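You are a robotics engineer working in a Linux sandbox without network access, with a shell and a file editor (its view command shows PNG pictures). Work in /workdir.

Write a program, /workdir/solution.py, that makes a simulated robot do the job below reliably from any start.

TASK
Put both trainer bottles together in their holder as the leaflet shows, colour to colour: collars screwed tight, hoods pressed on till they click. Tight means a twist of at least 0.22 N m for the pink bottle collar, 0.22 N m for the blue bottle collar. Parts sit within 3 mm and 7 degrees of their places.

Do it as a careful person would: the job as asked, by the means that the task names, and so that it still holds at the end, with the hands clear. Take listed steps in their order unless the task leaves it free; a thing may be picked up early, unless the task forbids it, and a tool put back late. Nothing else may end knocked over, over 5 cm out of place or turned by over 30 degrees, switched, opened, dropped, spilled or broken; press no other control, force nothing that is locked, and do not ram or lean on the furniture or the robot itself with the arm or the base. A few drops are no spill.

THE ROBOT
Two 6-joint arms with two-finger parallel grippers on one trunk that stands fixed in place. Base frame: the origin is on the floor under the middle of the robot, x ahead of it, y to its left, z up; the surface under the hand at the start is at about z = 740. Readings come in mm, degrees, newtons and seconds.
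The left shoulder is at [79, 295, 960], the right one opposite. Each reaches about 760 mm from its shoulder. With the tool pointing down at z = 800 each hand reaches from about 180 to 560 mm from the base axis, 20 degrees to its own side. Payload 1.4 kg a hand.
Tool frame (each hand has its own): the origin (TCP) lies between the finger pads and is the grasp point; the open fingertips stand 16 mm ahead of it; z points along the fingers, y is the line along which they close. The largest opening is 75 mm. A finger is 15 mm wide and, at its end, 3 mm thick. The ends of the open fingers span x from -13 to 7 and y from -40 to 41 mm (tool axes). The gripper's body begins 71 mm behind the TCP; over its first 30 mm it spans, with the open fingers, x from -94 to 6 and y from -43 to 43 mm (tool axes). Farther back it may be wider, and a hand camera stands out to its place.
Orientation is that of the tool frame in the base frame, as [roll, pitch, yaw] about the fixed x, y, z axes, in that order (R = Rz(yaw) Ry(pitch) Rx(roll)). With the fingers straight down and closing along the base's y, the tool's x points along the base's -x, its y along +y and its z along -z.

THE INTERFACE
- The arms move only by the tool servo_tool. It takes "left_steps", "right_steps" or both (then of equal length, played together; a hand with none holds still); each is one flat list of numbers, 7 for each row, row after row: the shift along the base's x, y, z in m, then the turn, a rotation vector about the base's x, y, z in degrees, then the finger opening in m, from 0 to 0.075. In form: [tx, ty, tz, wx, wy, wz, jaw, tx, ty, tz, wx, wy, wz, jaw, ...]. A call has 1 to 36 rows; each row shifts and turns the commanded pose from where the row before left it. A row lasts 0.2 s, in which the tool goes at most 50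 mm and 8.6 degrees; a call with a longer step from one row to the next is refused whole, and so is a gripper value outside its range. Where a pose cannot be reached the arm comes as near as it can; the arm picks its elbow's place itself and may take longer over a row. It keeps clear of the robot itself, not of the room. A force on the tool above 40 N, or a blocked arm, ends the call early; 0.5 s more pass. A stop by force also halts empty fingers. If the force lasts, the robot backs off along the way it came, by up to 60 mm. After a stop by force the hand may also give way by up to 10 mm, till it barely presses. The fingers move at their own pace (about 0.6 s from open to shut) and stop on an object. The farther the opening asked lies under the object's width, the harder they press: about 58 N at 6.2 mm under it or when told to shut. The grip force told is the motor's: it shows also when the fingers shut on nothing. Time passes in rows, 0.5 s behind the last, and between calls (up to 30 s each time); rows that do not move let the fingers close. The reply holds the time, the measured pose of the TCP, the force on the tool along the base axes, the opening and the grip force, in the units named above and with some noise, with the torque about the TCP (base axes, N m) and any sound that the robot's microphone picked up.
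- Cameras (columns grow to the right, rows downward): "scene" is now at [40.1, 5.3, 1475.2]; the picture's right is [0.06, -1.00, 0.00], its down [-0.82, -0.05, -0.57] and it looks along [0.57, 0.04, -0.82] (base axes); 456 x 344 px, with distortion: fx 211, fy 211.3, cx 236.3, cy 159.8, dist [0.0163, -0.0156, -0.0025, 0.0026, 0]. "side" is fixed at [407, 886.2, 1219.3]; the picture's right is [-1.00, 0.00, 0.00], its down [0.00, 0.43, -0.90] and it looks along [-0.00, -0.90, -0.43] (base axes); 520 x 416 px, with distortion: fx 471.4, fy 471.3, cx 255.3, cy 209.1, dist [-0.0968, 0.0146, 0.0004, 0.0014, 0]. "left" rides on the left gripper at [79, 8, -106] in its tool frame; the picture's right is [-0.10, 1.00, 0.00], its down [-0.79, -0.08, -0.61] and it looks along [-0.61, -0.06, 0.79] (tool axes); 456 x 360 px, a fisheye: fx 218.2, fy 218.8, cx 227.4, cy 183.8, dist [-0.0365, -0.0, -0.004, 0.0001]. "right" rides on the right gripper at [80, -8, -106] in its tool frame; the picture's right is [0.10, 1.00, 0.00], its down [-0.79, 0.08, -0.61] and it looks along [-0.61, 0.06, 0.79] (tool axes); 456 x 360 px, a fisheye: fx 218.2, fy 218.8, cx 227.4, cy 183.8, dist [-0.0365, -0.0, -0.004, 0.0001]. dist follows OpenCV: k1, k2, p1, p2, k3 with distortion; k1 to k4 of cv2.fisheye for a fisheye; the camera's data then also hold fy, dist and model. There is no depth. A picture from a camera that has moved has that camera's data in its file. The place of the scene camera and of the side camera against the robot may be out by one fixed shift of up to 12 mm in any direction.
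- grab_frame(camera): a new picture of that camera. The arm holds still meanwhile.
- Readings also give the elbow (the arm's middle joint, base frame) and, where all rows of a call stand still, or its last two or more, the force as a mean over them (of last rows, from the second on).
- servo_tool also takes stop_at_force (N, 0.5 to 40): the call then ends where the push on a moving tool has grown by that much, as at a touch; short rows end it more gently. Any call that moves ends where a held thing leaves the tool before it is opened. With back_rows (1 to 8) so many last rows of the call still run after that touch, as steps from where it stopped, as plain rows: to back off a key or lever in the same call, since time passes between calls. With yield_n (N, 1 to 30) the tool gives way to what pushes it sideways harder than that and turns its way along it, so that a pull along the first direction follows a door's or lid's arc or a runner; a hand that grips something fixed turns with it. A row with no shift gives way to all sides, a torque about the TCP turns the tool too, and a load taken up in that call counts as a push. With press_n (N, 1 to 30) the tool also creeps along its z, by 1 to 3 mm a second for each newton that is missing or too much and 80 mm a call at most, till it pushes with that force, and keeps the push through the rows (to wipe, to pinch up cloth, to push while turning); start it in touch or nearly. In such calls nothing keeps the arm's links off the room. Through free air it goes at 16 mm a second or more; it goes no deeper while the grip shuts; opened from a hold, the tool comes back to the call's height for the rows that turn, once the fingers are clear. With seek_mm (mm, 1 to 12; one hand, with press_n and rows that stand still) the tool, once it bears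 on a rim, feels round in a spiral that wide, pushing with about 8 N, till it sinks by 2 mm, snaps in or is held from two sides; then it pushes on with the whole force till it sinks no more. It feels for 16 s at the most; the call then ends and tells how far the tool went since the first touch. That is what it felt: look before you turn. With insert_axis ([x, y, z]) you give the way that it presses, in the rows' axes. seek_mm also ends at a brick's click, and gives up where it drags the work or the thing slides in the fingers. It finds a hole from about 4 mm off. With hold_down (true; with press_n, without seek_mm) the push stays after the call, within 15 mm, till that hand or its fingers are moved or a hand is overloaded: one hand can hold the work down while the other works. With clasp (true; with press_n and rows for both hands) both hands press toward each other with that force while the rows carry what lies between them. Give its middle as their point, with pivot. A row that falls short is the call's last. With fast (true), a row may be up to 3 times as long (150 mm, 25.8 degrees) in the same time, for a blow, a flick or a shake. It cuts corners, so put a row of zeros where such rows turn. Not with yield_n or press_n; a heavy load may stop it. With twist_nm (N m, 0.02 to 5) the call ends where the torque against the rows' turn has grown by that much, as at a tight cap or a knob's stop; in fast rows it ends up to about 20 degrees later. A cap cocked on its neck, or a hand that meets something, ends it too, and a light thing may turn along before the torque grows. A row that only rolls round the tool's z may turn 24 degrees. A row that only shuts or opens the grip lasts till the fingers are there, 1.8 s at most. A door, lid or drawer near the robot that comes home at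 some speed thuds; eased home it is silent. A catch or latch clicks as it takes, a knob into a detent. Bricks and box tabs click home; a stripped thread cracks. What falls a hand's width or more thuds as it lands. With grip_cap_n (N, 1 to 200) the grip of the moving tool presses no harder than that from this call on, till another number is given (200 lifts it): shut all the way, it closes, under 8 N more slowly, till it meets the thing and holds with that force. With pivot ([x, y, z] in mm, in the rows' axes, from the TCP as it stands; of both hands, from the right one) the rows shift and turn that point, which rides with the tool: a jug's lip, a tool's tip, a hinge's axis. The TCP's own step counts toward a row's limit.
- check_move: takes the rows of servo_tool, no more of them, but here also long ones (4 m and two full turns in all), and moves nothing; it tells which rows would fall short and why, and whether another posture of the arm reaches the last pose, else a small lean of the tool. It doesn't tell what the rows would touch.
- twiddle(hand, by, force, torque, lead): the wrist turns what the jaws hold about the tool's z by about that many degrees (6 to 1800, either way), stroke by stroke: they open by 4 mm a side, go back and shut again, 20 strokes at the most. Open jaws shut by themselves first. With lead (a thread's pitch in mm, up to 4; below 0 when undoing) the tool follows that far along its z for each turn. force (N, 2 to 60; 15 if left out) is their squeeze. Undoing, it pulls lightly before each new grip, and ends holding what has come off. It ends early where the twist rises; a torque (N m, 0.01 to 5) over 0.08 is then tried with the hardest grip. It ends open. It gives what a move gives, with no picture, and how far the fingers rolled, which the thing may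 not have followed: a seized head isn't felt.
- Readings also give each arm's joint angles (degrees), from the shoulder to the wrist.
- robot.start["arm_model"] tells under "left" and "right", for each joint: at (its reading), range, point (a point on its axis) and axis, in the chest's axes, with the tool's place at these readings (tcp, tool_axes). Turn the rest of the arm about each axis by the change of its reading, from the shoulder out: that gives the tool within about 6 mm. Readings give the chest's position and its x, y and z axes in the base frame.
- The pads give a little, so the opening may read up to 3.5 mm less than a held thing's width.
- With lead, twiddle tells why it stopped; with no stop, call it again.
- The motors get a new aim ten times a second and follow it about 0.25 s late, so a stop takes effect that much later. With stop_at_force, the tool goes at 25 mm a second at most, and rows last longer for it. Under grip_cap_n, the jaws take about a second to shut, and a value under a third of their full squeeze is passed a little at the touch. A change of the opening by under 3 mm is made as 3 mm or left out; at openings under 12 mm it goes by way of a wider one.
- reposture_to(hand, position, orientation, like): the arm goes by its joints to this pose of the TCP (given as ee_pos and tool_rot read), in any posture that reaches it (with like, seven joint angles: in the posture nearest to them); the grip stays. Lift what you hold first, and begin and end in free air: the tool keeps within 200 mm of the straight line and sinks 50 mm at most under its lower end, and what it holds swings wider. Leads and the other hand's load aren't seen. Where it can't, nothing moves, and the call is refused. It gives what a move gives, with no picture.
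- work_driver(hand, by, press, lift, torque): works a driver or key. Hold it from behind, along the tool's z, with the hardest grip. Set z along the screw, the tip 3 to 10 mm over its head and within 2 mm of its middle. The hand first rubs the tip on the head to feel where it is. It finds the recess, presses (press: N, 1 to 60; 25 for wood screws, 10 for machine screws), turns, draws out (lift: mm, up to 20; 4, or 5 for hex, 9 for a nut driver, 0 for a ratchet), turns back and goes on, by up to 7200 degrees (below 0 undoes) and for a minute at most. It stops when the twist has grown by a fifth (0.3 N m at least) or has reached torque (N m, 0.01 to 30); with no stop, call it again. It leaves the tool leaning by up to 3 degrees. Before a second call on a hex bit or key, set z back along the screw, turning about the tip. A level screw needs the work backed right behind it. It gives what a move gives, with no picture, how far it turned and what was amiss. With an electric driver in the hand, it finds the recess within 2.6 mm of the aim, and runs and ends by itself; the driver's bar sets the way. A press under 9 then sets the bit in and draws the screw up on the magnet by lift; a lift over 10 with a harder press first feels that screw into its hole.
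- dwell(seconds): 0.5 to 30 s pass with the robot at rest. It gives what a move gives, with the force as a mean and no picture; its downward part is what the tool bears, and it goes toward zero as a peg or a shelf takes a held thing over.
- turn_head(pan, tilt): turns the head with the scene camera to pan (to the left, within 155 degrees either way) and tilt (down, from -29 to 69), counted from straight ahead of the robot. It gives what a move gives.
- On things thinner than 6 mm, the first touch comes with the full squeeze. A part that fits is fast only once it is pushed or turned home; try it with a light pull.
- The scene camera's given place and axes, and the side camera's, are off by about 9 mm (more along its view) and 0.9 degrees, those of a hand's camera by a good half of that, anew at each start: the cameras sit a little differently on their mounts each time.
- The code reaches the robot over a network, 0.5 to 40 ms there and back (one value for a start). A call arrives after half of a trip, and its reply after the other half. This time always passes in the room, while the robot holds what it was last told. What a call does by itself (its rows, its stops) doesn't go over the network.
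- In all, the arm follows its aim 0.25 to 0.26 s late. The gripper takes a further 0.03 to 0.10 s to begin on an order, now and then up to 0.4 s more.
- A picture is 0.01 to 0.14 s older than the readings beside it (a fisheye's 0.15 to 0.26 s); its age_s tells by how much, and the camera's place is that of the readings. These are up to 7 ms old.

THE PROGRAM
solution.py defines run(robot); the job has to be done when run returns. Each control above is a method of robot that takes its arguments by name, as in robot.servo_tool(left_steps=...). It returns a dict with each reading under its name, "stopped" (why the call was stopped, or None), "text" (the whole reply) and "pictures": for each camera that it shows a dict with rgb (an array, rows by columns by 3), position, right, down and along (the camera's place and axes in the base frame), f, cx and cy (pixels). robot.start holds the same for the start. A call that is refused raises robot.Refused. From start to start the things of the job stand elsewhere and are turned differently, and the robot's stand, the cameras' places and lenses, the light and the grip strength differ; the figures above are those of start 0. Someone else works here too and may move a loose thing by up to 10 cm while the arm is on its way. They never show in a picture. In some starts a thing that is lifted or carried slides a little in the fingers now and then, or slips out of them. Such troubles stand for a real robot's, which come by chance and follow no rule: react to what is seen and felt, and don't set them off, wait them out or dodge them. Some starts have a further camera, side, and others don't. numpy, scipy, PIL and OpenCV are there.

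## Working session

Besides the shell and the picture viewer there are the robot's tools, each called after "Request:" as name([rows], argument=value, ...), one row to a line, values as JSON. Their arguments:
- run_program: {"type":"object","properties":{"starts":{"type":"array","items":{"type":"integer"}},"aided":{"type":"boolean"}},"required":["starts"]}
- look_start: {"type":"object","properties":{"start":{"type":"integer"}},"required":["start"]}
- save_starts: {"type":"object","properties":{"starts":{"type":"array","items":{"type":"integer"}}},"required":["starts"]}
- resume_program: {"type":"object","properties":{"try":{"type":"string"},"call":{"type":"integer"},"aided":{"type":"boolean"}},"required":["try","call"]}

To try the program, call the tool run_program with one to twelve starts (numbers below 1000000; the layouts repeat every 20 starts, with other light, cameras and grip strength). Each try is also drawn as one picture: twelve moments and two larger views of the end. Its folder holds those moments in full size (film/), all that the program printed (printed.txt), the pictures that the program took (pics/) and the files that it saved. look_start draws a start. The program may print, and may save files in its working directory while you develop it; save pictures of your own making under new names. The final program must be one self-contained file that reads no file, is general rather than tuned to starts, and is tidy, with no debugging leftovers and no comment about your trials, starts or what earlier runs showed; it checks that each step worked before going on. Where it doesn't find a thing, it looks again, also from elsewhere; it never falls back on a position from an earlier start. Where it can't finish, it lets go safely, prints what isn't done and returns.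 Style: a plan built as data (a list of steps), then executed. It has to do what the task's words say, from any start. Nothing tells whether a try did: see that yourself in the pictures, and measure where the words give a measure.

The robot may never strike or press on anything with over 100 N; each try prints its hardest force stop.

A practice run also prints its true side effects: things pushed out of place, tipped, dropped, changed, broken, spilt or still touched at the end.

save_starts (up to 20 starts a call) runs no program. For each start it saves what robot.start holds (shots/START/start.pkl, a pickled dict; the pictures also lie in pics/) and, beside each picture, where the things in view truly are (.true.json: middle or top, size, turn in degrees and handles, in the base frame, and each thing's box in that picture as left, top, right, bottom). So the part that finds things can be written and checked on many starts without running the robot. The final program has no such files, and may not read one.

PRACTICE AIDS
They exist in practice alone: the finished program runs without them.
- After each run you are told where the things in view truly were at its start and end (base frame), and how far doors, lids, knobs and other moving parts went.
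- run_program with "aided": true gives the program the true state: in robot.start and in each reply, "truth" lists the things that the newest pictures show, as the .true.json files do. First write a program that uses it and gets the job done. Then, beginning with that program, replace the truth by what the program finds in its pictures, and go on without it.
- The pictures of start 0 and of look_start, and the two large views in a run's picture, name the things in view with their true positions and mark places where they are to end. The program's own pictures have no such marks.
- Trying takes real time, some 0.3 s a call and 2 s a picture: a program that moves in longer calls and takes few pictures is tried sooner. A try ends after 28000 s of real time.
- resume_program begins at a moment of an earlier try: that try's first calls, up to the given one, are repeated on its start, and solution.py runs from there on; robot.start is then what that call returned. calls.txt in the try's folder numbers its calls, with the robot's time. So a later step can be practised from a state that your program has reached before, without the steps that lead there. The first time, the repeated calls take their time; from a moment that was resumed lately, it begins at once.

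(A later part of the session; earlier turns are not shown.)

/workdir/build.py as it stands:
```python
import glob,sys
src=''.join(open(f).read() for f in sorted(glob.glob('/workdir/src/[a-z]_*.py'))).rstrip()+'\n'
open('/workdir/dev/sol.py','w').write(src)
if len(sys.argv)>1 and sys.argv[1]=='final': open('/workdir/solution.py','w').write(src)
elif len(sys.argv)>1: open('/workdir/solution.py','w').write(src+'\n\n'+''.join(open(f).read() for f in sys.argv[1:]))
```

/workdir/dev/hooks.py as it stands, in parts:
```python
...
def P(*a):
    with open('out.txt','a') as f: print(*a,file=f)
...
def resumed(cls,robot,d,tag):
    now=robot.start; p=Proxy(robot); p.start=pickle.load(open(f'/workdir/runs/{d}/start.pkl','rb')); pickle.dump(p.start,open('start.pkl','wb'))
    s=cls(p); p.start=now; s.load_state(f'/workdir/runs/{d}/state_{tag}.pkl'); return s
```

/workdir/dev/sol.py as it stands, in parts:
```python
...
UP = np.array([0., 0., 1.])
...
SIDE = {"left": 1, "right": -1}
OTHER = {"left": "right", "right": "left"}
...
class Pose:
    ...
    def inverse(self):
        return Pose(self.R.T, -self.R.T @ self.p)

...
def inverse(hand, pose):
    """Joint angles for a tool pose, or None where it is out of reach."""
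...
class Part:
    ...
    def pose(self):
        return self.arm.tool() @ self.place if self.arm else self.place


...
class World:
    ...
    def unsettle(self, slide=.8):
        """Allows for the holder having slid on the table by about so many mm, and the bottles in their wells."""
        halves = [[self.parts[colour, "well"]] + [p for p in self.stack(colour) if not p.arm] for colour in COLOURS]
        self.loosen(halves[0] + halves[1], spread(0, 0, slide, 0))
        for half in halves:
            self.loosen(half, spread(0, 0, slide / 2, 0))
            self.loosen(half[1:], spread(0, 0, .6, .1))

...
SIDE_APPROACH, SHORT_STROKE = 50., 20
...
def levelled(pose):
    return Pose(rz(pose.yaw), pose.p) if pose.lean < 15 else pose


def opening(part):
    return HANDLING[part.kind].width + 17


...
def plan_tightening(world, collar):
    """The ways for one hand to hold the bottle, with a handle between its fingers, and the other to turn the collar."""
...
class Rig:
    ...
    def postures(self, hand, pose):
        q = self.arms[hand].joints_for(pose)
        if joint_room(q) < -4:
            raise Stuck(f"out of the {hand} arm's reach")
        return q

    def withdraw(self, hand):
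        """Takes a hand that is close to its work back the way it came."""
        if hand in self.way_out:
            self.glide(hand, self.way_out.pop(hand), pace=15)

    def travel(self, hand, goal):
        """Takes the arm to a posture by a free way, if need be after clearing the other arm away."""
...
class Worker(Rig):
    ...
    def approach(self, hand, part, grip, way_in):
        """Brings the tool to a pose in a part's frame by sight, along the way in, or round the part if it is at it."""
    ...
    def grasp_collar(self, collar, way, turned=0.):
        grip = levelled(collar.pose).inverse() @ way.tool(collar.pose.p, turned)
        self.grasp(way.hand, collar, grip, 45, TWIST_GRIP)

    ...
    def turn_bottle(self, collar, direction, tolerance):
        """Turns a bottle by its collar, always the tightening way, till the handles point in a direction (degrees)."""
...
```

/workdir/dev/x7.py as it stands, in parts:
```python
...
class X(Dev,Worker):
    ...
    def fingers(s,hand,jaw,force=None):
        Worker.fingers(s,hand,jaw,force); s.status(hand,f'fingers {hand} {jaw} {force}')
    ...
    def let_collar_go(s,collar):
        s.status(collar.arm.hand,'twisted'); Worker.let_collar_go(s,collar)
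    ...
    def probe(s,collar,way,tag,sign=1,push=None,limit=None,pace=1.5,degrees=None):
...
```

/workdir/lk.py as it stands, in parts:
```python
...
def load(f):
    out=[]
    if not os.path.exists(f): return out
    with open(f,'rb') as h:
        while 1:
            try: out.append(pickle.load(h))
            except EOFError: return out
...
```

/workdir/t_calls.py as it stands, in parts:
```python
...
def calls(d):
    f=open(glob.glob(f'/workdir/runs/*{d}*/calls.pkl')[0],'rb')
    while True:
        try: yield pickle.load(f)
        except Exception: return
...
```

```bash
cd /workdir && cat t_pw2.py; python3 t_pw2.py 016 | cut -c1-260 | head -120; sed -n 1,10p src/g_skills.py; sed -n 236,260p src/g_skills.py; grep -n "WRING\|TWIST\|TURN_PUSH\|PITCH" src/*.py
```

```text
import sys,re,glob; sys.path.insert(0,'/workdir'); a=sys.argv[1:]; sys.argv=['x']
from lk import *
for d in sorted(glob.glob(f'runs/{a[0]}_*')):
    C={c[0]:c for c in load(d+'/calls.pkl')}; L=open(d+'/out.txt').read().split('\n')
    print(d[-2:],'bottle grips',[re.search(r' w (\S+) g (\S+)',l).groups() for l in L if 'fingers' in l and ' 0 20' in l][:3])
    for l in L:
        if l.startswith('  probe'):
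            v=eval(l[l.index('['):l.rindex(']')+1]); w=l.split(); h=w[2]; o=OTHER[h]
            W=[C[x[0]][3][o+'_gripper_width'] for x in v[1:]]
            s=''.join('_' if x<50.7 else '#' for x in W)
            print(f"   {w[1]:5s} {s:15s} w {min(W):.1f}-{max(W):.1f} Fz turn {np.mean([x[4][2] for x in v[2:]]):5.1f} hold {np.mean([x[5][2] for x in v[2:]]):5.1f}  T {np.mean([abs(x[1]) for x in v[3:]]):.2f} rel {v[0][3][0]}->{v[-1][3][0]}")
84 bottle grips [('50.6', '17.8'), ('50.9', '18.9'), ('50.9', '19.8')]
   std   ############### w 51.8-52.3 Fz turn   5.3 hold   0.5  T 0.23 rel 119->112
   std   ####            w 51.6-51.8 Fz turn   4.3 hold  -0.4  T 0.50 rel 112->110
   std   ######          w 51.6-51.6 Fz turn   5.0 hold  -0.0  T 0.51 rel 110->109
   undo  ############### w 51.6-51.6 Fz turn   2.8 hold  -0.1  T 0.45 rel 108->110
   undo  ############### w 51.6-51.6 Fz turn   2.8 hold   0.2  T 0.43 rel 110->111
   redo  #######         w 51.6-51.6 Fz turn   5.5 hold  -0.1  T 0.50 rel 111->107
   redo  ###########     w 51.6-51.6 Fz turn   4.6 hold   0.6  T 0.52 rel 108->105
   heavy ##############  w 51.6-51.8 Fz turn  15.1 hold   0.8  T 0.38 rel 104->105
   light ##########      w 51.8-51.8 Fz turn  -0.4 hold   1.4  T 0.55 rel 105->104
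85 bottle grips [('51.3', '15.8'), ('50.1', '17.0'), ('50.6', '17.2')]
   std   ###_##          w 49.2-52.0 Fz turn   5.5 hold   0.5  T 0.32 rel 311->308
   std   ######          w 51.3-51.8 Fz turn   6.4 hold   0.8  T 0.43 rel 308->306
   heavy #######         w 51.3-51.5 Fz turn  19.6 hold   0.4  T 0.69 rel 306->307
   light ####            w 51.5-51.5 Fz turn   0.3 hold   0.9  T 0.68 rel 306->307
   undo  ######          w 51.5-51.5 Fz turn   0.9 hold   0.2  T 0.69 rel 307->307
   undo  ######          w 51.5-51.5 Fz turn   2.6 hold   0.2  T 0.70 rel 306->307
   redo  ######          w 51.1-51.5 Fz turn   5.9 hold   0.4  T 0.48 rel 307->306
   redo  #####           w 51.5-51.5 Fz turn   5.2 hold  -0.1  T 0.66 rel 306->305
86 bottle grips [('51.6', '16.1'), ('51.9', '15.9'), ('51.0', '15.7')]
   std   #####__________ w 50.4-52.8 Fz turn   5.8 hold  -0.0  T 0.17 rel 342->324
   std   ############### w 52.8-52.8 Fz turn   5.9 hold   0.3  T 0.46 rel 323->307
   std   ###             w 52.8-52.8 Fz turn   5.9 hold  -0.0  T 0.53 rel 307->308
   light ####            w 52.8-52.8 Fz turn  -0.6 hold   1.0  T 0.73 rel 307->307
   undo  ############### w 52.2-52.8 Fz turn   2.8 hold   0.4  T 0.62 rel 307->312
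   undo  ############### w 51.6-52.2 Fz turn   2.6 hold   0.3  T 0.72 rel 312->316
   redo  #####           w 51.6-51.6 Fz turn   5.6 hold  -0.1  T 0.60 rel 316->314
   redo  ####            w 51.6-51.6 Fz turn   4.7 hold   0.3  T 0.71 rel 314->313
   heavy _______________ w 49.2-49.2 Fz turn  17.3 hold   0.2  T 0.07 rel 313->293
   light ####            w 51.6-51.6 Fz turn   0.5 hold   0.7  T 0.75 rel 293->293
87 bottle grips [('49.9', '16.2'), ('51.2', '16.9'), ('50.9', '17.2')]
   std   ####            w 52.5-52.8 Fz turn   6.6 hold  -0.5  T 0.53 rel 15->15
   std   #####           w 52.8-52.8 Fz turn   6.8 hold  -0.3  T 0.51 rel 15->15
   undo  ########        w 52.8-52.8 Fz turn   2.0 hold   0.3  T 0.66 rel 15->17
   undo  ############### w 52.8-52.8 Fz turn   2.5 hold   0.4  T 0.51 rel 17->33
   redo  ######          w 52.8-52.8 Fz turn   6.6 hold   0.5  T 0.52 rel 34->31
   redo  ######          w 52.8-52.8 Fz turn   6.9 hold   0.1  T 0.56 rel 32->30
   heavy ############### w 52.5-52.8 Fz turn  18.8 hold  -0.1  T 0.64 rel 30->28
   light #####           w 52.2-52.2 Fz turn   0.4 hold   0.7  T 0.60 rel 27->28
88 bottle grips [('50.4', '17.3'), ('51.2', '18.1'), ('50.4', '19.2')]
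   std   _#######        w 50.1-52.4 Fz turn   5.3 hold  -0.2  T 0.47 rel 345->344
   std   _______________ w 49.8-49.8 Fz turn   5.6 hold   1.3  T 0.11 rel 343->324
   std   ####            w 52.1-52.1 Fz turn   7.2 hold   0.3  T 0.55 rel 323->323
   std   #________       w 49.8-52.1 Fz turn   5.5 hold   0.7  T 0.24 rel 324->316
   heavy _____________   w 49.8-49.8 Fz turn  16.1 hold   1.5  T 0.62 rel 317->317
   light ############    w 52.1-52.1 Fz turn   0.2 hold   0.6  T 0.65 rel 317->316
   undo  #######________ w 50.1-52.1 Fz turn   2.6 hold   0.2  T 0.18 rel 317->330
   undo  _______________ w 49.8-50.1 Fz turn   2.9 hold   0.7  T 0.11 rel 330->348
   redo  #______________ w 49.8-52.1 Fz turn   5.5 hold   0.4  T 0.09 rel 348->330
   redo  #____________   w 49.8-51.8 Fz turn   5.5 hold   0.1  T 0.16 rel 330->316
   redo  #_________      w 49.8-51.8 Fz turn   5.5 hold   0.1  T 0.54 rel 317->317
89 bottle grips [('49.9', '16.9'), ('51.1', '16.6'), ('51.1', '19.1')]
   std   ############### w 53.0-53.0 Fz turn   5.5 hold   1.1  T 0.38 rel 248->240
   std   ###             w 53.0-53.0 Fz turn   4.3 hold  -0.1  T 0.52 rel 241->240
   std   ####            w 53.0-53.0 Fz turn   4.6 hold   0.1  T 0.56 rel 240->240
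   light #####           w 53.0-53.0 Fz turn   0.0 hold   1.2  T 0.68 rel 240->240
   undo  #########       w 53.0-53.0 Fz turn   2.4 hold   0.8  T 0.74 rel 240->242
   undo  ############### w 52.3-53.0 Fz turn   2.7 hold   0.7  T 0.68 rel 242->246
   redo  #############   w 52.3-52.3 Fz turn   5.5 hold   0.2  T 0.58 rel 246->240
   redo  #############   w 52.3-52.3 Fz turn   5.4 hold   0.2  T 0.52 rel 240->238
   heavy __############# w 49.9-52.6 Fz turn  17.2 hold   0.3  T 0.33 rel 238->237
   light ####            w 52.6-52.6 Fz turn  -0.4 hold  -0.3  T 0.68 rel 237->237
90 bottle grips [('50.5', '16.1'), ('51.5', '15.5'), ('50.8', '16.5')]
   std   #######         w 52.8-52.8 Fz turn   6.3 hold   0.4  T 0.52 rel 156->154
   std   ########        w 52.8-52.8 Fz turn   5.3 hold   1.2  T 0.40 rel 153->151
   undo  ############### w 52.8-52.8 Fz turn   2.7 hold   0.5  T 0.49 rel 152->156
   undo  ############### w 52.8-52.8 Fz turn   2.1 hold   0.8  T 0.78 rel 155->164
   redo  ############### w 52.1-52.8 Fz turn   5.6 hold   0.3  T 0.45 rel 163->153
   redo  ########        w 51.8-52.1 Fz turn   5.4 hold   0.3  T 0.52 rel 152->150
   redo  ######          w 51.8-51.8 Fz turn   5.6 hold   0.4  T 0.60 rel 149->148
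   heavy ##########      w 51.5-51.8 Fz turn  17.0 hold   0.9  T 0.59 rel 148->148
   light ####            w 51.8-51.8 Fz turn   0.9 hold   0.1  T 0.68 rel 149->148
91 bottle grips [('50.8', '17.6'), ('51.1', '18.7'), ('51.1', '19.6')]
   std   ####            w 52.7-52.7 Fz turn   5.4 hold  -0.1  T 0.45 rel 21->21
   std   #####           w 52.7-52.7 Fz turn   4.7 hold   0.0  T 0.51 rel 22->21
   heavy ############### w 51.5-52.7 Fz turn  16.7 hold   0.2  T 0.42 rel 22->21
   light ############### w 52.7-52.9 Fz turn   0.1 hold   0.4  T 0.50 rel 21->21
   undo  ############### w 52.2-52.9 Fz turn   2.9 hold   0.6  T 0.58 rel 21->26
   undo  ############### w 51.5-52.0 Fz turn   2.6 hold   1.3  T 0.59 rel 26->32
   redo  #######         w 51.5-51.5 Fz turn   4.8 hold   0.1  T 0.52 rel 32->31
   redo  ######          w 51.5-51.5 Fz turn   5.3 hold  -0.2  T 0.53 rel 30->28
92 bottle grips [('50.5', '16.7'), ('51.5', '16.7'), ('51.2', '16.3')]
   std   ####            w 52.5-52.5 Fz turn   5.9 hold   0.6  T 0.49 rel 243->243
   std   ###             w 52.5-52.5 Fz turn   5.6 hold  -0.4  T 0.63 rel 243->243
   light ####            w 52.5-52.5 Fz turn   0.5 hold   0.2  T 0.82 rel 242->242
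   undo  ############### w 52.1-52.5 Fz turn   2.7 hold  -0.0  T 0.64 rel 243->253
   undo  ############### w 51.8-51.8 Fz turn   2.5 hold   0.1  T 0.66 rel 254->268
   redo  ############### w 50.8-51.8 Fz turn   5.5 hold   0.4  T 0.59 rel 269->267
   redo  ####            w 50.8-51.8 Fz turn   4.4 hold   0.8  T 0.62 rel 267->266
   heavy ############### w 50.8-51.8 Fz turn  16.7 hold   0.2  T 0.53 rel 267->263
   light ####            w 51.8-51.8 Fz turn   0.4 hold   0.7  T 0.83 rel 263->263
93 bottle grips [('51.5', '17.2'), ('50.4', '19.3'), ('50.4', '20.6')]
   std   #####           w 52.9-52.9 Fz turn   5.2 hold  -0.1  T 0.45 rel 285->283
   std   #####           w 52.9-52.9 Fz turn   4.4 hold   0.4  T 0.58 rel 283->282
   undo  #########       w 52.9-52.9 Fz turn   1.7 hold  -0.0  T 0.72 rel 282->285
   undo  ############### w 52.9-52.9 Fz turn   2.7 hold   0.1  T 0.79 rel 285->295
   redo  ############### w 52.9-52.9 Fz turn   5.8 hold   0.2  T 0.42 rel 295->282
   redo  ############### w 52.7-52.9 Fz turn   5.7 hold   0.5  T 0.57 rel 282->269
   redo  ############### w 52.2-52.7 Fz turn   5.8 hold   0.7  T 0.49 rel 269->263
   redo  #########       w 51.8-52.2 Fz turn   5.7 hold   0.9  T 0.59 rel 262->260
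   redo  #######         w 51.8-51.8 Fz turn   5.4 hold   0.7  T 0.59 rel 260->259
   heavy ##########      w 51.3-51.8 Fz turn  17.7 hold   1.1  T 0.48 rel 259->259
   light #######         w 51.8-51.8 Fz turn  -0.1 hold   0.6  T 0.60 rel 259->258
94 bottle grips [('51.0', '17.9'), ('51.0', '16.3'), ('51.1', '15.9')]
   std   ###########     w 52.2-52.2 Fz turn   5.4 hold   0.8  T 0.36 rel 276->266
   std   ######          w 52.2-52.2 Fz turn   5.1 hold   0.5  T 0.46 rel 266->263
   heavy ######          w 50.9-52.2 Fz turn  16.6 hold   0.4  T 0.55 rel 262->262
   light #####           w 52.2-52.2 Fz turn   1.0 hold   0.7  T 0.66 rel 263->263
   undo  ############### w 51.1-52.2 Fz turn   2.5 hold  -0.0  T 0.63 rel 263->267
   undo  ###########     w 51.1-51.3 Fz turn   2.5 hold   0.2  T 0.75 rel 267->270
   redo  #####           w 51.3-51.3 Fz turn   5.0 hold  -0.1  T 0.52 rel 270->270
   redo  ############### w 51.1-51.3 Fz turn   4.9 hold   0.7  T 0.52 rel 270->258
   redo  #####           w 51.1-51.1 Fz turn   5.1 hold  -0.1  T 0.61 rel 259->258
95 bottle grips [('51.8', '16.0'), ('51.5', '16.6'), ('50.5', '16.6')]
   std   #####           w 52.1-52.1 Fz turn   5.8 hold  -0.1  T 0.53 rel 196->196
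   std   #####           w 51.8-52.1 Fz turn   5.5 hold  -0.1  T 0.49 rel 196->195
   light ######          w 51.8-51.8 Fz turn   0.4 hold   0.1  T 0.63 rel 196->195
   undo  ############### w 51.8-51.8 Fz turn   2.7 hold  -0.1  T 0.77 rel 196->202
   undo  ############    w 51.8-51.8 Fz turn   2.7 hold   0.0  T 0.77 rel 203->209
   redo  ############### w 51.8-51.8 Fz turn   5.8 hold   0.2  T 0.44 rel 210->195
# ---------------------------------------------------------------- the job

IN_GRIP = np.r_[np.radians([1., 2., 1.5]), 1.3, .6, 1.3]
PITCH, TWIST, TWIST_GRIP, WRING_PUSH, WRINGS = 3., .48, 36, 6., 2
TURN_PUSH, PUSH_STEP, MOST_PUSH, PUSH_GRIP = 9., 4., 33., 36
MISSES = [(0, 0, 0), (0, 0, 0), (1.2, 0, 0), (-.6, 1, 0), (-.6, -1, 0), (0, 0, 0)]


class Worker(Rig):
    """The steps of the job and the moves that they are made of."""
    def spiral(self, collar, degrees, pace):
        """The tool's poses for turning a held collar clockwise down its thread."""
        height, axis = self.offset(collar)[2], self.world.seat(collar).p
        start, angles = self.hand_pose(collar, height), np.linspace(0, degrees, int(degrees / pace) + 2)
        return [start.turned(rz(-np.radians(a)), axis).moved(-UP * np.clip(height, 0, PITCH * a / 360)) for a in angles]

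    def let_collar_go(self, collar):
        pose = upright(self.world.seat(collar).p + UP * max(self.offset(collar)[2], 0))
        self.relax(collar.arm.hand)
        self.release(collar, pose, spread(.5, 1, .5, 1.2))
        self.world.unsettle(2)

    def twist(self, collar, degrees, push):
        """Turns a held collar and lets it go; the push keeps the bottle from turning while the thread runs freely."""
        path = self.spiral(collar, degrees, 7.7)
        stretches = [path[:2]] + [path[k:k + 7] for k in range(2, len(path), 7)]
        for stopped in self.bear(collar.arm.hand, stretches, push, twist_nm=.3):
            if stopped:
                break
        self.let_collar_go(collar)

    def grasp_collar(self, collar, way, turned=0.):
        grip = levelled(collar.pose).inverse() @ way.tool(collar.pose.p, turned)
        self.grasp(way.hand, collar, grip, 45, TWIST_GRIP)

src/g_skills.py:4:PITCH, TWIST, TWIST_GRIP, WRING_PUSH, WRINGS = 3., .48, 36, 6., 2
src/g_skills.py:5:TURN_PUSH, PUSH_STEP, MOST_PUSH, PUSH_GRIP = 9., 4., 33., 36
src/g_skills.py:210:            return self.twist(part, way.stroke, TURN_PUSH)
src/g_skills.py:240:        return [start.turned(rz(-np.radians(a)), axis).moved(-UP * np.clip(height, 0, PITCH * a / 360)) for a in angles]
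src/g_skills.py:259:        self.grasp(way.hand, collar, grip, 45, TWIST_GRIP)
src/g_skills.py:287:            self.twist(collar, way.stroke, TURN_PUSH)
src/g_skills.py:325:        self.shut(hold.hand, bottle, TWIST_GRIP)
src/g_skills.py:332:            if firm == WRINGS:
src/g_skills.py:341:        for _ in self.bear(way.hand, [[tool] for tool in self.spiral(collar, way.stroke, 1.5)], WRING_PUSH, rest=3):
src/g_skills.py:342:            if min(self.torque(way.hand, axis), -self.torque(OTHER[way.hand], axis)) > TWIST:
```

```bash
cd /workdir && sed -n '/def send/,/def travel/p' src/f_rig.py; sed -n '/def bear/,/^$/p' src/*.py; sed -n '/^def plan_strokes/,/^def plan_view/p' src/e_planner.py
```

```text
    def send(self, paths, rest=1, **options):
        """Plays each hand's poses (as the motors read them), then rests some rows; tells why it stopped, if it did."""
        lines = {hand: [self.aim[hand]] for hand in paths}
        for hand, line in lines.items():
            for pose in paths[hand]:
                gap = line[-1].gap(pose)
                line += between(line[-1], pose, int(max(norm(gap[3:]) / ROW_SHIFT, norm(gap[:3]) / ROW_TURN)) + 1)
        count = max(len(line) for line in lines.values()) - 1 + rest
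        for first in range(0, count, CALL_ROWS):
            last = min(count, first + CALL_ROWS)
            stretches = {hand: (line + line[-1:] * count)[first:last + 1] for hand, line in lines.items()}
            reply = self.robot.servo_tool(**{hand + "_steps": self.rows(hand, stretches[hand]) for hand in paths},
                                          **options)
            self.note(reply)
            for hand, stretch in stretches.items():
                self.aim[hand] = self.reached(hand, stretch) if reply["stopped"] else stretch[-1]
            if reply["stopped"]:
                return reply["stopped"]
            if "out of reach" in reply["text"] and [hand for hand in paths if self.astray(hand)]:
                return "out of reach"
        return None

    def rows(self, hand, poses):
        steps = [a.gap(b) for a, b in zip(poses, poses[1:])]
        return np.round([[*step[3:] / 1000, *np.degrees(step[:3]), self.jaw[hand] / 1000] for step in steps],
                        7).ravel().tolist()

    def reached(self, hand, poses):
        """A stop leaves the command on the rows' line, as far along as the tool got."""
        here = read_pose(self.reading, hand)
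        return min(poses[:1] + [p for a, b in zip(poses, poses[1:]) for p in between(a, b, 8)], key=here.apart)

    def astray(self, hand):
        """Tells whether a free hand is farther from its aim than it can lag; if so, the aim is taken from the hand."""
        here = read_pose(self.reading, hand)
        lost = here.apart(self.aim[hand]) > 13
        if lost:
            self.aim[hand] = here
        return lost

    def sweep(self, hand, way):
        """Poses for the rows along a way of postures, gentle at both ends."""
        fine = np.concatenate([np.linspace(a, b, 16, endpoint=False) for a, b in zip(way, way[1:])] + [way[-1:]])
        poses = [forward(hand, q)[0] for q in fine]
        gaps = np.array([a.gap(b) for a, b in zip(poses, poses[1:])])
        effort = np.max([norm(gaps[:, 3:]) / 40, norm(gaps[:, :3]) / np.radians(7.3),
                         abs(np.diff(fine, axis=0)).max(1) / np.radians(7)], 0)
        along = np.r_[0, np.cumsum(effort + 1e-9)]
        shares = np.r_[.45, np.ones(int(along[-1])), .6, .25].cumsum()
        marks = shares / shares[-1] * along[-1]
        return [forward(hand, np.array([np.interp(m, along, joint) for joint in fine.T]))[0] for m in marks]

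    def postures(self, hand, pose):
        q = self.arms[hand].joints_for(pose)
        if joint_room(q) < -4:
            raise Stuck(f"out of the {hand} arm's reach")
        return q

    def withdraw(self, hand):
        """Takes a hand that is close to its work back the way it came."""
        if hand in self.way_out:
            self.glide(hand, self.way_out.pop(hand), pace=15)

    def travel(self, hand, goal):
def bearing(hand, point):
    """Degrees from straight ahead to the point, as seen from the arm's shoulder."""
    return np.degrees(azimuth(point - shoulder(hand)))

    def bear(self, hand, stretches, push, **options):
        """Moves a hand that grips its work through stretches of true poses, one a row, pushing down with so many N.

def plan_strokes(world, collar):
    """The best way for either hand to turn a collar in long strokes; of equal ones, the more upright."""
    ways = [(plan_put(world, hand, collar, grip_on("collar", 0, tilt)), tilt) for tilt in TILTS for hand in SIDE]
    way, _ = max(ways, key=lambda option: option[0].merit - option[1] / 220)
    if way.merit == -np.inf:
        raise Stuck(f"no way to get at the {collar}")
    return way


def lift_of(world, part):
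    """How far a part has to rise to be free."""
    how = HANDLING[part.kind]
    return 10 + (max(how.lift, how.clear + 10) if norm((part.pose.p - world.seat(part).p)[:2]) < 20 else how.lift)


def plan_take(world, part, tried):
    """The hand, tilt and grip that suit the part's place and its seat best, rather not a hand and tilt tried before."""
    start, options = levelled(part.pose), []
    below = [p for p in world.known() if p.fitted and norm((p.pose.p - start.p)[:2]) < 20]
    rises = (0, 25, lift_of(world, part))
    for hand in sorted(SIDE, key=lambda hand: -SIDE[hand] * start.p[1]):
        space = Space(world, hand, opening(part), without=[part, *below], others=[])
        for tilt in TILTS:
            liking = -(abs(tilt - (0 if part.kind == "collar" else 15)) / 60) ** 1.5 - .3 * tried.count((hand, tilt))
            if part.kind == "ring":
                choices = [([side + skewed], (skewed / 100) ** 2) for side in (0, 180) for skewed in range(-50, 51, 10)]
            else:
                choices = [(range(-180, 180, 10), 0)]
            for yaws, cost in choices:
                merit, yaw = max((ease(space, start @ grip_on(part.kind, yaw, tilt), rises), yaw) for yaw in yaws)
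                if merit > -np.inf:
                    grip = grip_on(part.kind, yaw, tilt)
                    options.append((merit + liking - cost + plan_put(world, hand, part, grip).merit, (hand, tilt, grip)))
        merit, best = max(options, key=lambda option: option[0], default=(-np.inf, None))
        if merit > 1.2 + .8 * (part.kind == "collar"):
            break
    if merit == -np.inf:
        raise Stuck(f"no way to carry the {part}")
    return best


def plan_tightening(world, collar):
    """The ways for one hand to hold the bottle, with a handle between its fingers, and the other to turn the collar."""
    feet, options = (world.parts[collar.colour, "bottle"].pose.p, world.seat(collar).p), []
    body = gripper_balls(62)

    def reachable(space, foot, grip, way_in):
        found = {}
        for spin in range(175, -180, -5):
            tool = upright(foot, spin) @ grip
            comfort = space.comfort([tool, tool.moved(way_in(tool))])
            if comfort > 0:
                found[spin] = comfort, arm_balls(space.arm, space.arm.joints_for(tool), body)
        return found

    for hands in OTHER.items():
        holding, turning = (Space(world, hand, opening(collar), world.stack(collar.colour), []) for hand in hands)
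        grips = [grip_on("collar", 0, tilt) for tilt in (0, 15, 30, 40, 48, 55, 62)]
        strokes = [(grip, reachable(turning, feet[1], grip, lambda tool: 40 * UP)) for grip in grips]
        for tilt, lower in SIDE_GRIPS:
            hold = grip_on("bottle", 0, tilt).moved(-lower * UP)
            holds = reachable(holding, feet[0], hold, lambda tool: -SIDE_APPROACH * tool.R[:, 2])
            for (spin, (comfort, held)), (grip, turned) in itertools.product(holds.items(), strokes):
                merits = {k: min(comfort, other, (gap(held, balls) - 6) / 20) for k, (other, balls) in turned.items()}
                for first in merits:
                    merit = min(merits.get(first - k, 0) for k in range(0, SHORT_STROKE + 1, 5))
                    if merit > 0:
                        options.append((Way(merit, hands[0], hold, spin, 0), Way(merit, hands[1], grip, first, SHORT_STROKE)))
    if not options:
        raise Stuck(f"no room for both hands at the {collar}")
    return max(options, key=lambda ways: ways[0].merit)


def plan_view(world, hand, point, across, others, without):
```

```bash
cd /workdir && sed -n 12,122p src/g_skills.py; sed -n '/    def bear/,/    def shoot/p' src/f_rig.py; grep -n "def resumed" -A25 dev/hooks.py
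```

```text
    def watch(self, hands, *parts):
        """The best support for one of the parts in the hands' pictures; full if they can't show any."""
        return max((seen[part] for seen in map(self.look, hands) for part in parts if part in seen), default=1.)

    def offset(self, part):
        return part.pose.p - self.world.seat(part).p

    def squeezing(self, hand, width):
        return abs(self.arms[hand].jaw - width) < 5 and self.reading[hand + "_grip_force"] > 2

    def post(self, way, part):
        """Sets the other hand where its camera sees the seat and it is out of the way."""
        world, how, seat = self.world, HANDLING[part.kind], self.world.seat(part).p
        tools = [way.tool(seat + UP * rise) for rise in np.linspace(0, how.clear + 20, 6)]
        tools += [way.tool(seat + UP * rise, turned) for turned in range(way.stroke, 0, -20) for rise in (0, 40)]
        visits = [self.postures(way.hand, tool) for tool in tools] + [self.arms[way.hand].q]
        stack, hand = [world.parts[part.colour, "well"], *world.stack(part.colour)], OTHER[way.hand]
        post = plan_view(world, hand, seat + UP * how.rim, heading(way.tool(seat, way.stroke / 2)), visits, stack)
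        self.withdraw(hand)
        self.jaw[hand] = OPEN
        self.travel(hand, rest_posture(hand) if post is None else post)

    def still_there(self, hand, part):
        """Tells whether the hand's camera shows a standing part (or its stack) at its place, or a little beside it."""
        if part.fitted:
            return self.watch([hand], *self.world.stack(part.colour)) > SURE
        self.world.loosen([part], spread(1, 2, 2, 1))
        return (self.watch([hand], part) > SEEN
                or self.world.refit([self.shoot(hand)], part, [levelled(part.pose)], spread(1, 8, 6, 2), SEEN))

    def approach(self, hand, part, grip, way_in):
        """Brings the tool to a pose in a part's frame by sight, along the way in, or round the part if it is at it."""
        arm, stops = self.arms[hand], 0

        def goal(share):
            return (levelled(part.pose) @ grip).moved(share * way_in)

        start, end = (wrap(heading(tool) - bearing(hand, part.pose.p), 360) for tool in (arm.tool(), goal(0)))
        angles = np.radians(np.linspace(start - end, 0, int(abs(end - start) / 7.7) + 2))
        swing = [goal(0).turned(rz(angle), part.pose.p).moved(3 * UP) for angle in angles]
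        if hand in self.way_out and arm.tool().apart(swing[0]) < 12:
            self.glide(hand, *swing, pace=ROW_SHIFT)
        else:
            self.travel(hand, self.postures(hand, goal(1)))
            if not self.still_there(hand, part):
                raise Stuck(f"the {part} is not where it was")
            self.way_out[hand] = goal(1)
            self.glide(hand, goal(.5))
            if not self.still_there(hand, part):
                raise Stuck(f"the {part} is not where it was")
            stops += bool(self.glide(hand, goal(0), pace=10, stop_at_force=10))
        self.way_out[hand] = goal(1)
        self.look(hand)
        for _ in range(3):
            if stops < 2 and norm(arm.tool().p - goal(0).p) > 1.5:
                stops += bool(self.glide(hand, goal(0), stop_at_force=10))
        if norm(arm.tool().p - goal(0).p) > 6:
            raise Stuck(f"the {hand} hand does not get to the {part}")

    def shut(self, hand, part, force):
        """Shuts the fingers on a part, higher up if they meet something wider."""
        width = HANDLING[part.kind].width
        for _ in range(3):
            if part.kind in SOFT:
                self.fingers(hand, width + 5, 200)
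                self.fingers(hand, width - 3)
            else:
                self.fingers(hand, 0, force)
            if self.squeezing(hand, width):
                return
            wider = self.arms[hand].jaw > width
            self.fingers(hand, opening(part))
            if not wider:
                break
            self.glide(hand, self.arms[hand].tool().moved(2 * UP))
        raise Stuck(f"the fingers did not get the {part}")

    def grasp(self, hand, part, grip, rise, force):
        """Gets a part between the fingers; from then on it goes with the hand."""
        arm = self.arms[hand]
        self.jaw[hand] = opening(part)
        self.approach(hand, part, grip, rise * UP)
        self.shut(hand, part, force)
        place = arm.tool().inverse() @ part.pose
        place.p -= (place.apply(UP * HANDLING[part.kind].grasp)[1]) * np.array([0, 1, 0])
        self.world.put(part, place, IN_GRIP, arm)

    def release(self, part, pose, deviations):
        hand = part.arm.hand
        self.fingers(hand, opening(part))
        self.world.put(part, pose, deviations)
        self.way_out[hand] = self.arms[hand].tool().moved(UP * (part.shape.top - HANDLING[part.kind].grasp + 30))

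    def holding(self, part):
        """Tells by the fingers and by sight whether a part is still in the hand, and how it sits there."""
        hand, how = part.arm.hand, HANDLING[part.kind]
        if not self.squeezing(hand, how.width):
            return False
        self.world.loosen([part], IN_GRIP)
        if self.watch([hand], part) > SURE:
            return True
        tool = part.arm.tool()
        guesses = [part.pose.turned(expm(tool.R[:, 1] * np.radians(swing)), tool.apply(PINCH)).moved(-slid * UP)
                   for swing in (0, -12, 12, -25, 25) for slid in (0, 5, 10)]
        shots = [self.shoot(either) for either in SIDE]
        return (self.world.refit(shots, part, guesses, spread(5, 5, 4, 4), SURE)
                or self.world.refit(shots, part, guesses[:1], spread(3, 3, 2, 2), SEEN))

    def check_hold(self, part):
        if not self.holding(part):
            raise Stuck(f"the {part} has left the hand")
    def bear(self, hand, stretches, push, **options):
        """Moves a hand that grips its work through stretches of true poses, one a row, pushing down with so many N.

        After each stretch it corrects the push by what it feels, and yields why it was stopped, if it was.
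        """
        lag, more = self.lag(hand), 0.
        for stretch in stretches:
            sag = (push + more) * COMPLIANCE + push * self.give(hand)
            postures = [self.postures(hand, pose) for pose in stretch]
            rows = [forward(hand, q - sag * torques(hand, q))[0].nudged(lag) for q in postures]
            yield self.send({hand: rows}, **options)
            more = np.clip(more + .6 * (push - self.reading[hand + "_contact_force"][2]), -5, 8)

    def relax(self, hand):
        """Takes the strain out of an arm, so that it doesn't spring when the fingers open."""
        self.send({hand: between(self.aim[hand], read_pose(self.reading, hand), 2)})

    def fingers(self, hand, jaw, force=None):
        self.jaw[hand] = jaw
        if self.send({hand: []}, rest=3, **({"grip_cap_n": force} if force else {})):
            self.send({hand: []}, rest=3)

    def shoot(self, hand):
74:def resumed(cls,robot,d,tag):
75-    now=robot.start; p=Proxy(robot); p.start=pickle.load(open(f'/workdir/runs/{d}/start.pkl','rb')); pickle.dump(p.start,open('start.pkl','wb'))
76-    s=cls(p); p.start=now; s.load_state(f'/workdir/runs/{d}/state_{tag}.pkl'); return s
```

```bash
cd /workdir && cat > dev/x9.py <<'EOF'
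CAP=1e9
def to_hold(s,collar):
    world,bottle=s.world,s.world.parts[collar.colour,'bottle']
    hold,way=plan_tightening(world,collar); s.turn_bottle(collar,hold.spin,10)
    for hand in SIDE: s.withdraw(hand); s.jaw[hand]=opening(collar)
    s.travel(way.hand,s.postures(way.hand,way.tool(collar.pose.p+45*UP)))
    tool=hold.tool(bottle.pose.p)
    s.approach(hold.hand,bottle,levelled(bottle.pose).inverse()@tool,-SIDE_APPROACH*tool.R[:,2])
    return hold,way
def run(robot):
    s=resumed(X,robot,'016_start88','screw_down_blue_collar'); c='blue'; collar,bottle=s.world.parts[c,'collar'],s.world.parts[c,'bottle']
    def both(force,turned):
        s.grasp_collar(collar,way,turned); s.fingers(hold.hand,0,force); s.world.unsettle()
    def off():
        s.fingers(hold.hand,opening(bottle)); s.let_collar_go(collar)
    try:
        hold,way=to_hold(s,collar)
        P('##### first 36'); both(36,0); s.probe(collar,way,'a36',limit=.5,degrees=10); off()
        P('##### first 60'); both(60,0); s.probe(collar,way,'a60',limit=.5,degrees=10); off()
        for limit in (.33,.55):
            for _ in range(3):
                both(36,0); t=s.probe(collar,way,f'r{limit}',limit=limit); off()
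                if t: break
            both(36,15); s.probe(collar,way,f'u{limit}',-1,push=3,limit=.9,degrees=12,pace=1); off()
    except Exception: P(traceback.format_exc()); print(traceback.format_exc()[-300:])
    print('t',s.robot.t,'calls',s.robot.n)
EOF
python3 build.py dev/hooks.py dev/x7.py dev/x9.py
```

```text
(no output)
```

Request:
resume_program(try="016_start88", call=266, aided=true)

```text
start 88: the program ran to its end; ended at 489 s after 152 calls; force stops 0; side effects: none; picture: runs/018_start88/film.png
truly, at the start (base frame, mm): twin bottle holder middle [449.0, -36.0, 754.0], turned 158.0 degrees; pink trainer bottle middle [499.0, 177.0, 800.0], turned -103.0 degrees; pink handle ring middle [512.0, 297.0, 777.0], turned -103.0 degrees; vent straw middle [444.0, 356.0, 793.0], turned -103.0 degrees; wide teat middle [435.0, 239.0, 764.0], turned -103.0 degrees; blue trainer bottle middle [516.0, -228.0, 800.0], turned -91.0 degrees; blue handle ring middle [501.0, -348.0, 777.0], turned -91.0 degrees; vent straw middle [421.0, -391.0, 793.0], turned -91.0 degrees; wide teat middle [439.0, -275.0, 764.0], turned -91.0 degrees; pink bottle collar middle [366.0, 203.0, 756.0], turned -103.0 degrees; pink teat hood middle [386.0, 304.0, 766.0], turned -103.0 degrees; blue bottle collar middle [380.0, -224.0, 756.0], turned -91.0 degrees; blue teat hood middle [377.0, -327.0, 766.0], turned -91.0 degrees; cream bottle tray middle [447.0, -303.0, 773.0], turned -91.0 degrees; white bottle tray middle [449.0, 265.0, 773.0], turned -103.0 degrees; trainer bottle leaflet middle [720.0, -19.0, 873.0], turned -85.0 degrees
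truly, at the end (base frame, mm): twin bottle holder middle [448.0, -37.0, 754.0], turned 158.0 degrees; pink trainer bottle middle [508.0, -60.0, 804.0], turned -126.0 degrees; pink handle ring middle [512.0, 297.0, 777.0], turned -103.0 degrees; vent straw middle [444.0, 356.0, 793.0], turned -103.0 degrees; wide teat middle [435.0, 239.0, 764.0], turned -103.0 degrees; blue trainer bottle middle [387.0, -13.0, 804.0], turned 47.0 degrees; blue handle ring middle [387.0, -12.0, 812.0], turned 83.0 degrees; wide teat middle [388.0, -13.0, 881.0], turned 109.0 degrees; pink bottle collar middle [366.0, 203.0, 756.0], turned -103.0 degrees; pink teat hood middle [386.0, 304.0, 766.0], turned -103.0 degrees; blue bottle collar middle [387.0, -13.0, 858.0], turned 6.0 degrees; blue teat hood middle [377.0, -327.0, 766.0], turned -91.0 degrees; white bottle tray middle [449.0, 265.0, 773.0], turned -103.0 degrees; cream bottle tray middle [447.0, -302.0, 773.0], turned -91.0 degrees; trainer bottle leaflet middle [720.0, -19.0, 873.0], turned -85.0 degrees
t 489.4 calls 418
```

```bash
cd /workdir; cat > t_pw3.py <<'EOF'
import sys,re,glob; sys.path.insert(0,'/workdir'); a=sys.argv[1:]; sys.argv=['x']
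from lk import *
for d in sorted(glob.glob(f'runs/{a[0]}_*')):
    if a[1:] and d.split('start')[1] not in a[1:]: continue
    C={c[0]:c for c in load(d+'/calls.pkl')}; L=open(d+'/out.txt').read().split('\n')
    print(d)
    for l in L:
        if l.startswith('  probe'):
            v=eval(l[l.index('['):l.rindex(']')+1]); w=l.split(); h=w[2]; o=OTHER[h]
            print(f"  {w[1]:6s} n{v[0][0]} rel {v[0][3][0]}->{v[-1][3][0]} {w[-1]} Fz {np.mean([x[4][2] for x in v[1:]]):.0f} g {C[v[-1][0]][3][h+'_grip_force']:.0f}/{C[v[-1][0]][3][o+'_grip_force']:.0f}")
            print('     T ',*[f"{(x[1]+x[2])/2*100:4.0f}" for x in v[1:]])
            print('     w ',*[f"{C[x[0]][3][o+'_gripper_width']:4.1f}" for x in v[1:]])
            print('     wt',*[f"{C[x[0]][3][h+'_gripper_width']:4.1f}" for x in v[1:]])
            print('     r ',*[f"{x[3][0] if x[3][0] is not None else -1:4d}" for x in v[1:]])
EOF
python3 t_pw3.py 018; grep "fingers" runs/018_start88/out.txt | sed 's/ z .* w / w /'
```

```text
runs/018_start88
  a36    n301 rel 343->334 False Fz 5 g 30/30
     T    -1    4    4    6    5    4    6    5
     w  50.1 49.6 49.8 49.8 49.8 49.8 49.8 49.8
     wt 51.0 51.0 51.0 51.0 51.0 51.0 51.0 51.0
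     r   343  342  341  340  338  337  335  334
  a60    n318 rel 333->333 True Fz 5 g 35/51
     T    -8   32   38   48   60
     w  51.8 51.5 51.8 51.8 51.8
     wt 50.7 50.7 50.7 50.7 50.7
     r   333  333  333  333  333
  r0.33  n333 rel 332->317 True Fz 5 g 34/27
     T     2    6   12    4    4    5    7    6    8    6   12    6   15   46
     w  52.4 50.4 50.4 50.4 50.1 50.4 50.1 50.1 50.1 50.1 50.4 50.4 50.1 50.1
     wt 50.4 50.4 50.4 50.4 50.4 50.4 50.4 50.4 50.4 50.4 50.4 50.4 50.4 50.1
     r   332  332  330  329  327  326  325  323  322  320  319  318  316  317
  u0.33  n357 rel 317->323 False Fz 3 g 31/31
     T     3   -7  -16  -32  -44  -52  -56  -58  -48  -45  -14   -6  -22  -30
     w  52.6 52.6 52.6 52.6 52.6 52.6 52.4 52.4 52.4 52.1 50.1 50.1 52.1 52.1
     wt 50.1 50.1 50.1 50.1 50.1 50.1 50.1 50.1 50.1 50.1 50.1 50.1 50.1 50.1
     r   317  317  317  317  317  317  317  318  318  318  322  323  324  323
  r0.55  n381 rel 323->316 True Fz 5 g 33/26
     T     2   14    4    8    8    3   32   50   58
     w  52.1 50.1 50.1 50.1 50.1 50.1 50.1 50.1 50.1
     wt 50.4 50.4 50.4 50.4 50.4 50.4 50.4 50.4 50.1
     r   324  323  322  320  319  318  317  316  316
  u0.55  n400 rel 317->319 False Fz 3 g 33/30
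     T     5  -10  -18  -36  -46  -49  -50  -55  -43  -38  -44  -50  -58  -58
     w  52.4 52.4 52.4 52.4 52.4 52.4 52.1 52.1 51.8 51.5 51.5 51.5 51.5 51.5
     wt 50.4 50.4 50.4 50.4 50.4 50.4 50.4 50.1 50.1 50.1 50.1 50.1 50.1 50.1
     r   317  317  317  317  317  317  317  318  318  317  318  318  319  319
   fingers right 0 36 n277 w 50.4 g 34.2
   fingers right 68.5 None n283 w 68.3 g 0.1
   fingers right 0 36 n299 w 51.0 g 30.8
   fingers left 0 36 n300 w 52.1 g 30.3
   fingers left 70 None n311 w 69.7 g 0.1
   fingers right 68.5 None n313 w 68.0 g 0.1
   fingers right 0 36 n316 w 50.7 g 34.9
   fingers left 0 60 n317 w 51.8 g 50.9
   fingers left 70 None n325 w 70.0 g 0.1
   fingers right 68.5 None n327 w 68.6 g 0.1
   fingers right 0 36 n331 w 50.4 g 33.9
   fingers left 0 36 n332 w 52.4 g 32.1
   fingers left 70 None n349 w 70.3 g 0.2
   fingers right 68.5 None n351 w 68.3 g 0.0
   fingers right 0 36 n355 w 50.1 g 30.4
   fingers left 0 36 n356 w 52.6 g 34.3
   fingers left 70 None n373 w 70.3 g 0.1
   fingers right 68.5 None n375 w 68.0 g 0.0
   fingers right 0 36 n379 w 50.4 g 33.3
   fingers left 0 36 n380 w 52.1 g 31.0
   fingers left 70 None n392 w 70.0 g 0.1
   fingers right 68.5 None n394 w 68.3 g 0.1
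   fingers right 0 36 n398 w 50.4 g 34.3
   fingers left 0 36 n399 w 52.4 g 33.9
   fingers left 70 None n416 w 69.4 g 0.2
   fingers right 68.5 None n418 w 68.0 g 0.1
```

```bash
cd /workdir && grep -n "bottle\|collar\|\"ring\"\|teat\|hood\|straw" src/c_shapes.py src/e_planner.py src/d_world.py | head -70; grep -h "fingers" runs/016_start9[0-3]/out.txt | sed 's/ n[0-9]* z .* w / w /' | grep -v "None" | sort | uniq -c | sort -k4,5 | awk '{print $4,$5,$7,$9}' | tr '\n' ';' | cut -c1-3000
```

```text
src/c_shapes.py:95:    bottle=Shape([(0, 0, WHITE), (25, 0, WHITE), (26.5, 2, WHITE), (26.8, 66.4), (26.8, 78.6, WHITE),
src/c_shapes.py:100:    straw=Shape([(0, 0, HIDDEN), (3.7, 0, HIDDEN), (3.7, 44, HIDDEN), (3.7, 46), (3.7, 80.6), (16.3, 80.6),
src/c_shapes.py:102:    teat=Shape([(0, 0), (20, 0), (20, 2.7), (16.5, 2.7), (16.5, 10), (14.5, 17), (9.8, 22), (5.6, 28),
src/c_shapes.py:104:    collar=Shape([(21.3, 0), (25.5, 0), (25.9, 18.7), (23.2, 18.7), (23.3, 24.8), (16.3, 24.8), (16.3, 20),
src/c_shapes.py:106:    hood=Shape([(0, 0), (25.8, 0), (25.3, 18), (23.8, 28), (21.8, 35), (16, 40.5), (8, 43), (0, 44)]),
src/c_shapes.py:108:SOFT = dict(teat=11.2)
src/c_shapes.py:149:        self.paint = dict(straw="green", teat="yellow").get(kind, colour)
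src/e_planner.py:20:    seat: float       # of its foot over the bottle's, when it is home
src/e_planner.py:29:    bottle=Handling(grasp=74, width=53, force=20, lift=55, seat=0, clear=20, mouth=20, drop=2, rest=8, rim=20),
src/e_planner.py:31:    straw=Handling(grasp=97, width=14.5, force=12, lift=65, seat=26.6, clear=86, mouth=6, drop=0, rest=3, rim=86),
src/e_planner.py:32:    teat=Handling(grasp=33, width=11, force=7, lift=45, seat=114.2, clear=10, mouth=6, drop=1, rest=4, rim=8),
src/e_planner.py:33:    collar=Handling(grasp=13, width=51.5, force=20, lift=45, seat=96.2, clear=58, mouth=21, drop=4, rest=11, rim=20),
src/e_planner.py:34:    hood=Handling(grasp=14, width=51.5, force=15, lift=45, seat=115.2, clear=39, mouth=7, drop=0, rest=4.5, rim=8),
src/e_planner.py:100:    found = [(*pose.p[:2], shape.radius, pose.p[2] + dict(straw=88, teat=20).get(part.kind, shape.top)),
src/e_planner.py:258:    """The best way to have a part at its seat with a given grip; a collar needs room for a stroke."""
src/e_planner.py:260:    below = [p for p in world.stack(part.colour) if p.kind != "ring" or part.kind == "collar"]
src/e_planner.py:263:    if part.kind == "ring":
src/e_planner.py:268:        stroke = 10 * len(list(itertools.takewhile(np.isfinite, merits[k + 1:k + 16]))) * (part.kind == "collar")
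src/e_planner.py:269:        if part.kind == "collar":
src/e_planner.py:275:def plan_strokes(world, collar):
src/e_planner.py:276:    """The best way for either hand to turn a collar in long strokes; of equal ones, the more upright."""
src/e_planner.py:277:    ways = [(plan_put(world, hand, collar, grip_on("collar", 0, tilt)), tilt) for tilt in TILTS for hand in SIDE]
src/e_planner.py:280:        raise Stuck(f"no way to get at the {collar}")
src/e_planner.py:298:            liking = -(abs(tilt - (0 if part.kind == "collar" else 15)) / 60) ** 1.5 - .3 * tried.count((hand, tilt))
src/e_planner.py:299:            if part.kind == "ring":
src/e_planner.py:309:        if merit > 1.2 + .8 * (part.kind == "collar"):
src/e_planner.py:316:def plan_tightening(world, collar):
src/e_planner.py:317:    """The ways for one hand to hold the bottle, with a handle between its fingers, and the other to turn the collar."""
src/e_planner.py:318:    feet, options = (world.parts[collar.colour, "bottle"].pose.p, world.seat(collar).p), []
src/e_planner.py:331:        holding, turning = (Space(world, hand, opening(collar), world.stack(collar.colour), []) for hand in hands)
src/e_planner.py:332:        grips = [grip_on("collar", 0, tilt) for tilt in (0, 15, 30, 40, 48, 55, 62)]
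src/e_planner.py:335:            hold = grip_on("bottle", 0, tilt).moved(-lower * UP)
src/e_planner.py:344:        raise Stuck(f"no room for both hands at the {collar}")
src/d_world.py:3:KINDS = ("well", "bottle", "ring", "straw", "teat", "collar", "hood")
src/d_world.py:6:POSTS = dict(ring=(25., 60.), straw=(7., 46.))
src/d_world.py:8:REST_HEIGHT = dict(well=0., bottle=TRAY / 2, ring=TRAY + 59.5, straw=TRAY, teat=TRAY, collar=TRAY, hood=TRAY)
src/d_world.py:41:        """Rings and straws stand on posts, which tell where their trays are; the leaflet leans behind them all."""
src/d_world.py:46:            small = [p.pose.p for p in loose if p.kind in ("teat", "collar", "hood")]
src/d_world.py:48:                ring, straw = (np.r_[p.pose.p[:2], TABLE + TRAY] for p in posted)
src/d_world.py:51:                    R = rz(azimuth(straw - ring) - azimuth(b - a))
src/d_world.py:58:        """Of two parts that look alike, each goes with the bottle whose other parts are nearer."""
src/d_world.py:69:        if part.kind == "bottle":
src/d_world.py:71:        mouth = self.parts[part.colour, "bottle"].pose.apply(UP * NECK)
src/d_world.py:91:        """Allows for the holder having slid on the table by about so many mm, and the bottles in their wells."""
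src/d_world.py:116:        disc = [(DISC, Pose(np.eye(3), np.r_[pose.p[:2], TABLE + REST_HEIGHT["ring"]]), None)]
src/d_world.py:118:                + disc * (part.kind == "ring" and not part.arm and not part.fitted))
src/d_world.py:221:                    self.put(wanted[0], Pose(pose.R, np.r_[pose.p[:2], rest]), spread(1, 8, 8, 2 if like.kind == "bottle" else .7))
src/d_world.py:251:        tops = [p for colour in COLOURS for p in self.stack(colour)[-1:] if p.kind not in ("ring", "collar")]
src/d_world.py:261:    yaws = np.arange(0, 180, 22.5) if part.kind == "ring" else [0]
0 12 12.9 11.4;0 12 12.9 15.7;0 12 13.1 7.2;0 12 12.9 8.5;0 15 50.8 13.4;0 15 51.5 14.5;0 15 51.8 10.1;0 15 51.1 14.6;0 20 50.4 20.6;0 20 50.5 16.1;0 20 50.5 16.7;0 20 50.8 16.5;0 20 50.8 17.6;0 20 51.1 19.6;0 20 51.2 16.3;0 20 51.5 17.2;0 20 50.4 19.3;0 20 51.1 18.7;0 20 51.5 15.5;0 20 51.5 16.7;0 36 50.0 33.7;0 36 50.1 33.1;0 36 50.1 35.0;0 36 50.2 30.6;0 36 50.2 31.7;0 36 50.2 31.8;0 36 50.2 32.3;0 36 50.2 32.6;0 36 50.2 32.9;0 36 50.2 33.2;0 36 50.2 33.4;0 36 50.2 34.7;0 36 50.4 33.1;0 36 50.4 34.8;0 36 50.5 31.6;0 36 50.5 32.3;0 36 50.6 34.7;0 36 50.6 35.2;0 36 50.8 31.3;0 36 50.8 31.9;0 36 50.8 34.0;0 36 50.8 35.0;0 36 50.9 33.4;0 36 51.1 29.9;0 36 51.1 30.3;0 36 51.1 35.4;0 36 51.2 32.2;0 36 52.5 34.1;0 36 52.8 31.2;0 36 52.9 31.4;0 36 50.0 33.1;0 36 50.0 33.4;0 36 50.1 33.3;0 36 50.1 35.9;0 36 50.2 31.1;0 36 50.2 36.0;0 36 50.4 33.9;0 36 50.4 34.0;0 36 50.4 34.7;0 36 50.4 34.9;0 36 50.4 35.3;0 36 50.5 31.0;0 36 50.5 32.3;0 36 50.6 31.3;0 36 50.6 33.6;0 36 50.6 34.2;0 36 50.6 35.1;0 36 50.8 29.6;0 36 50.8 31.1;0 36 50.8 31.2;0 36 50.8 31.7;0 36 50.8 32.0;0 36 50.8 32.5;0 36 50.8 33.3;0 36 50.8 33.4;0 36 50.9 32.7;0 36 51.1 34.8;0 36 51.2 31.2;0 36 51.2 32.1;0 36 51.2 32.6;0 36 51.2 33.0;0 36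 51.2 35.1;0 36 52.7 29.5;0 36 50.2 32.1;0 36 51.1 33.6;0 36 50.5 31.2;0 36 51.2 30.7;16 200 15.8 0.2;16 200 15.9 0.1;16 200 16.1 0.0;16 200 15.8 0.0;
```

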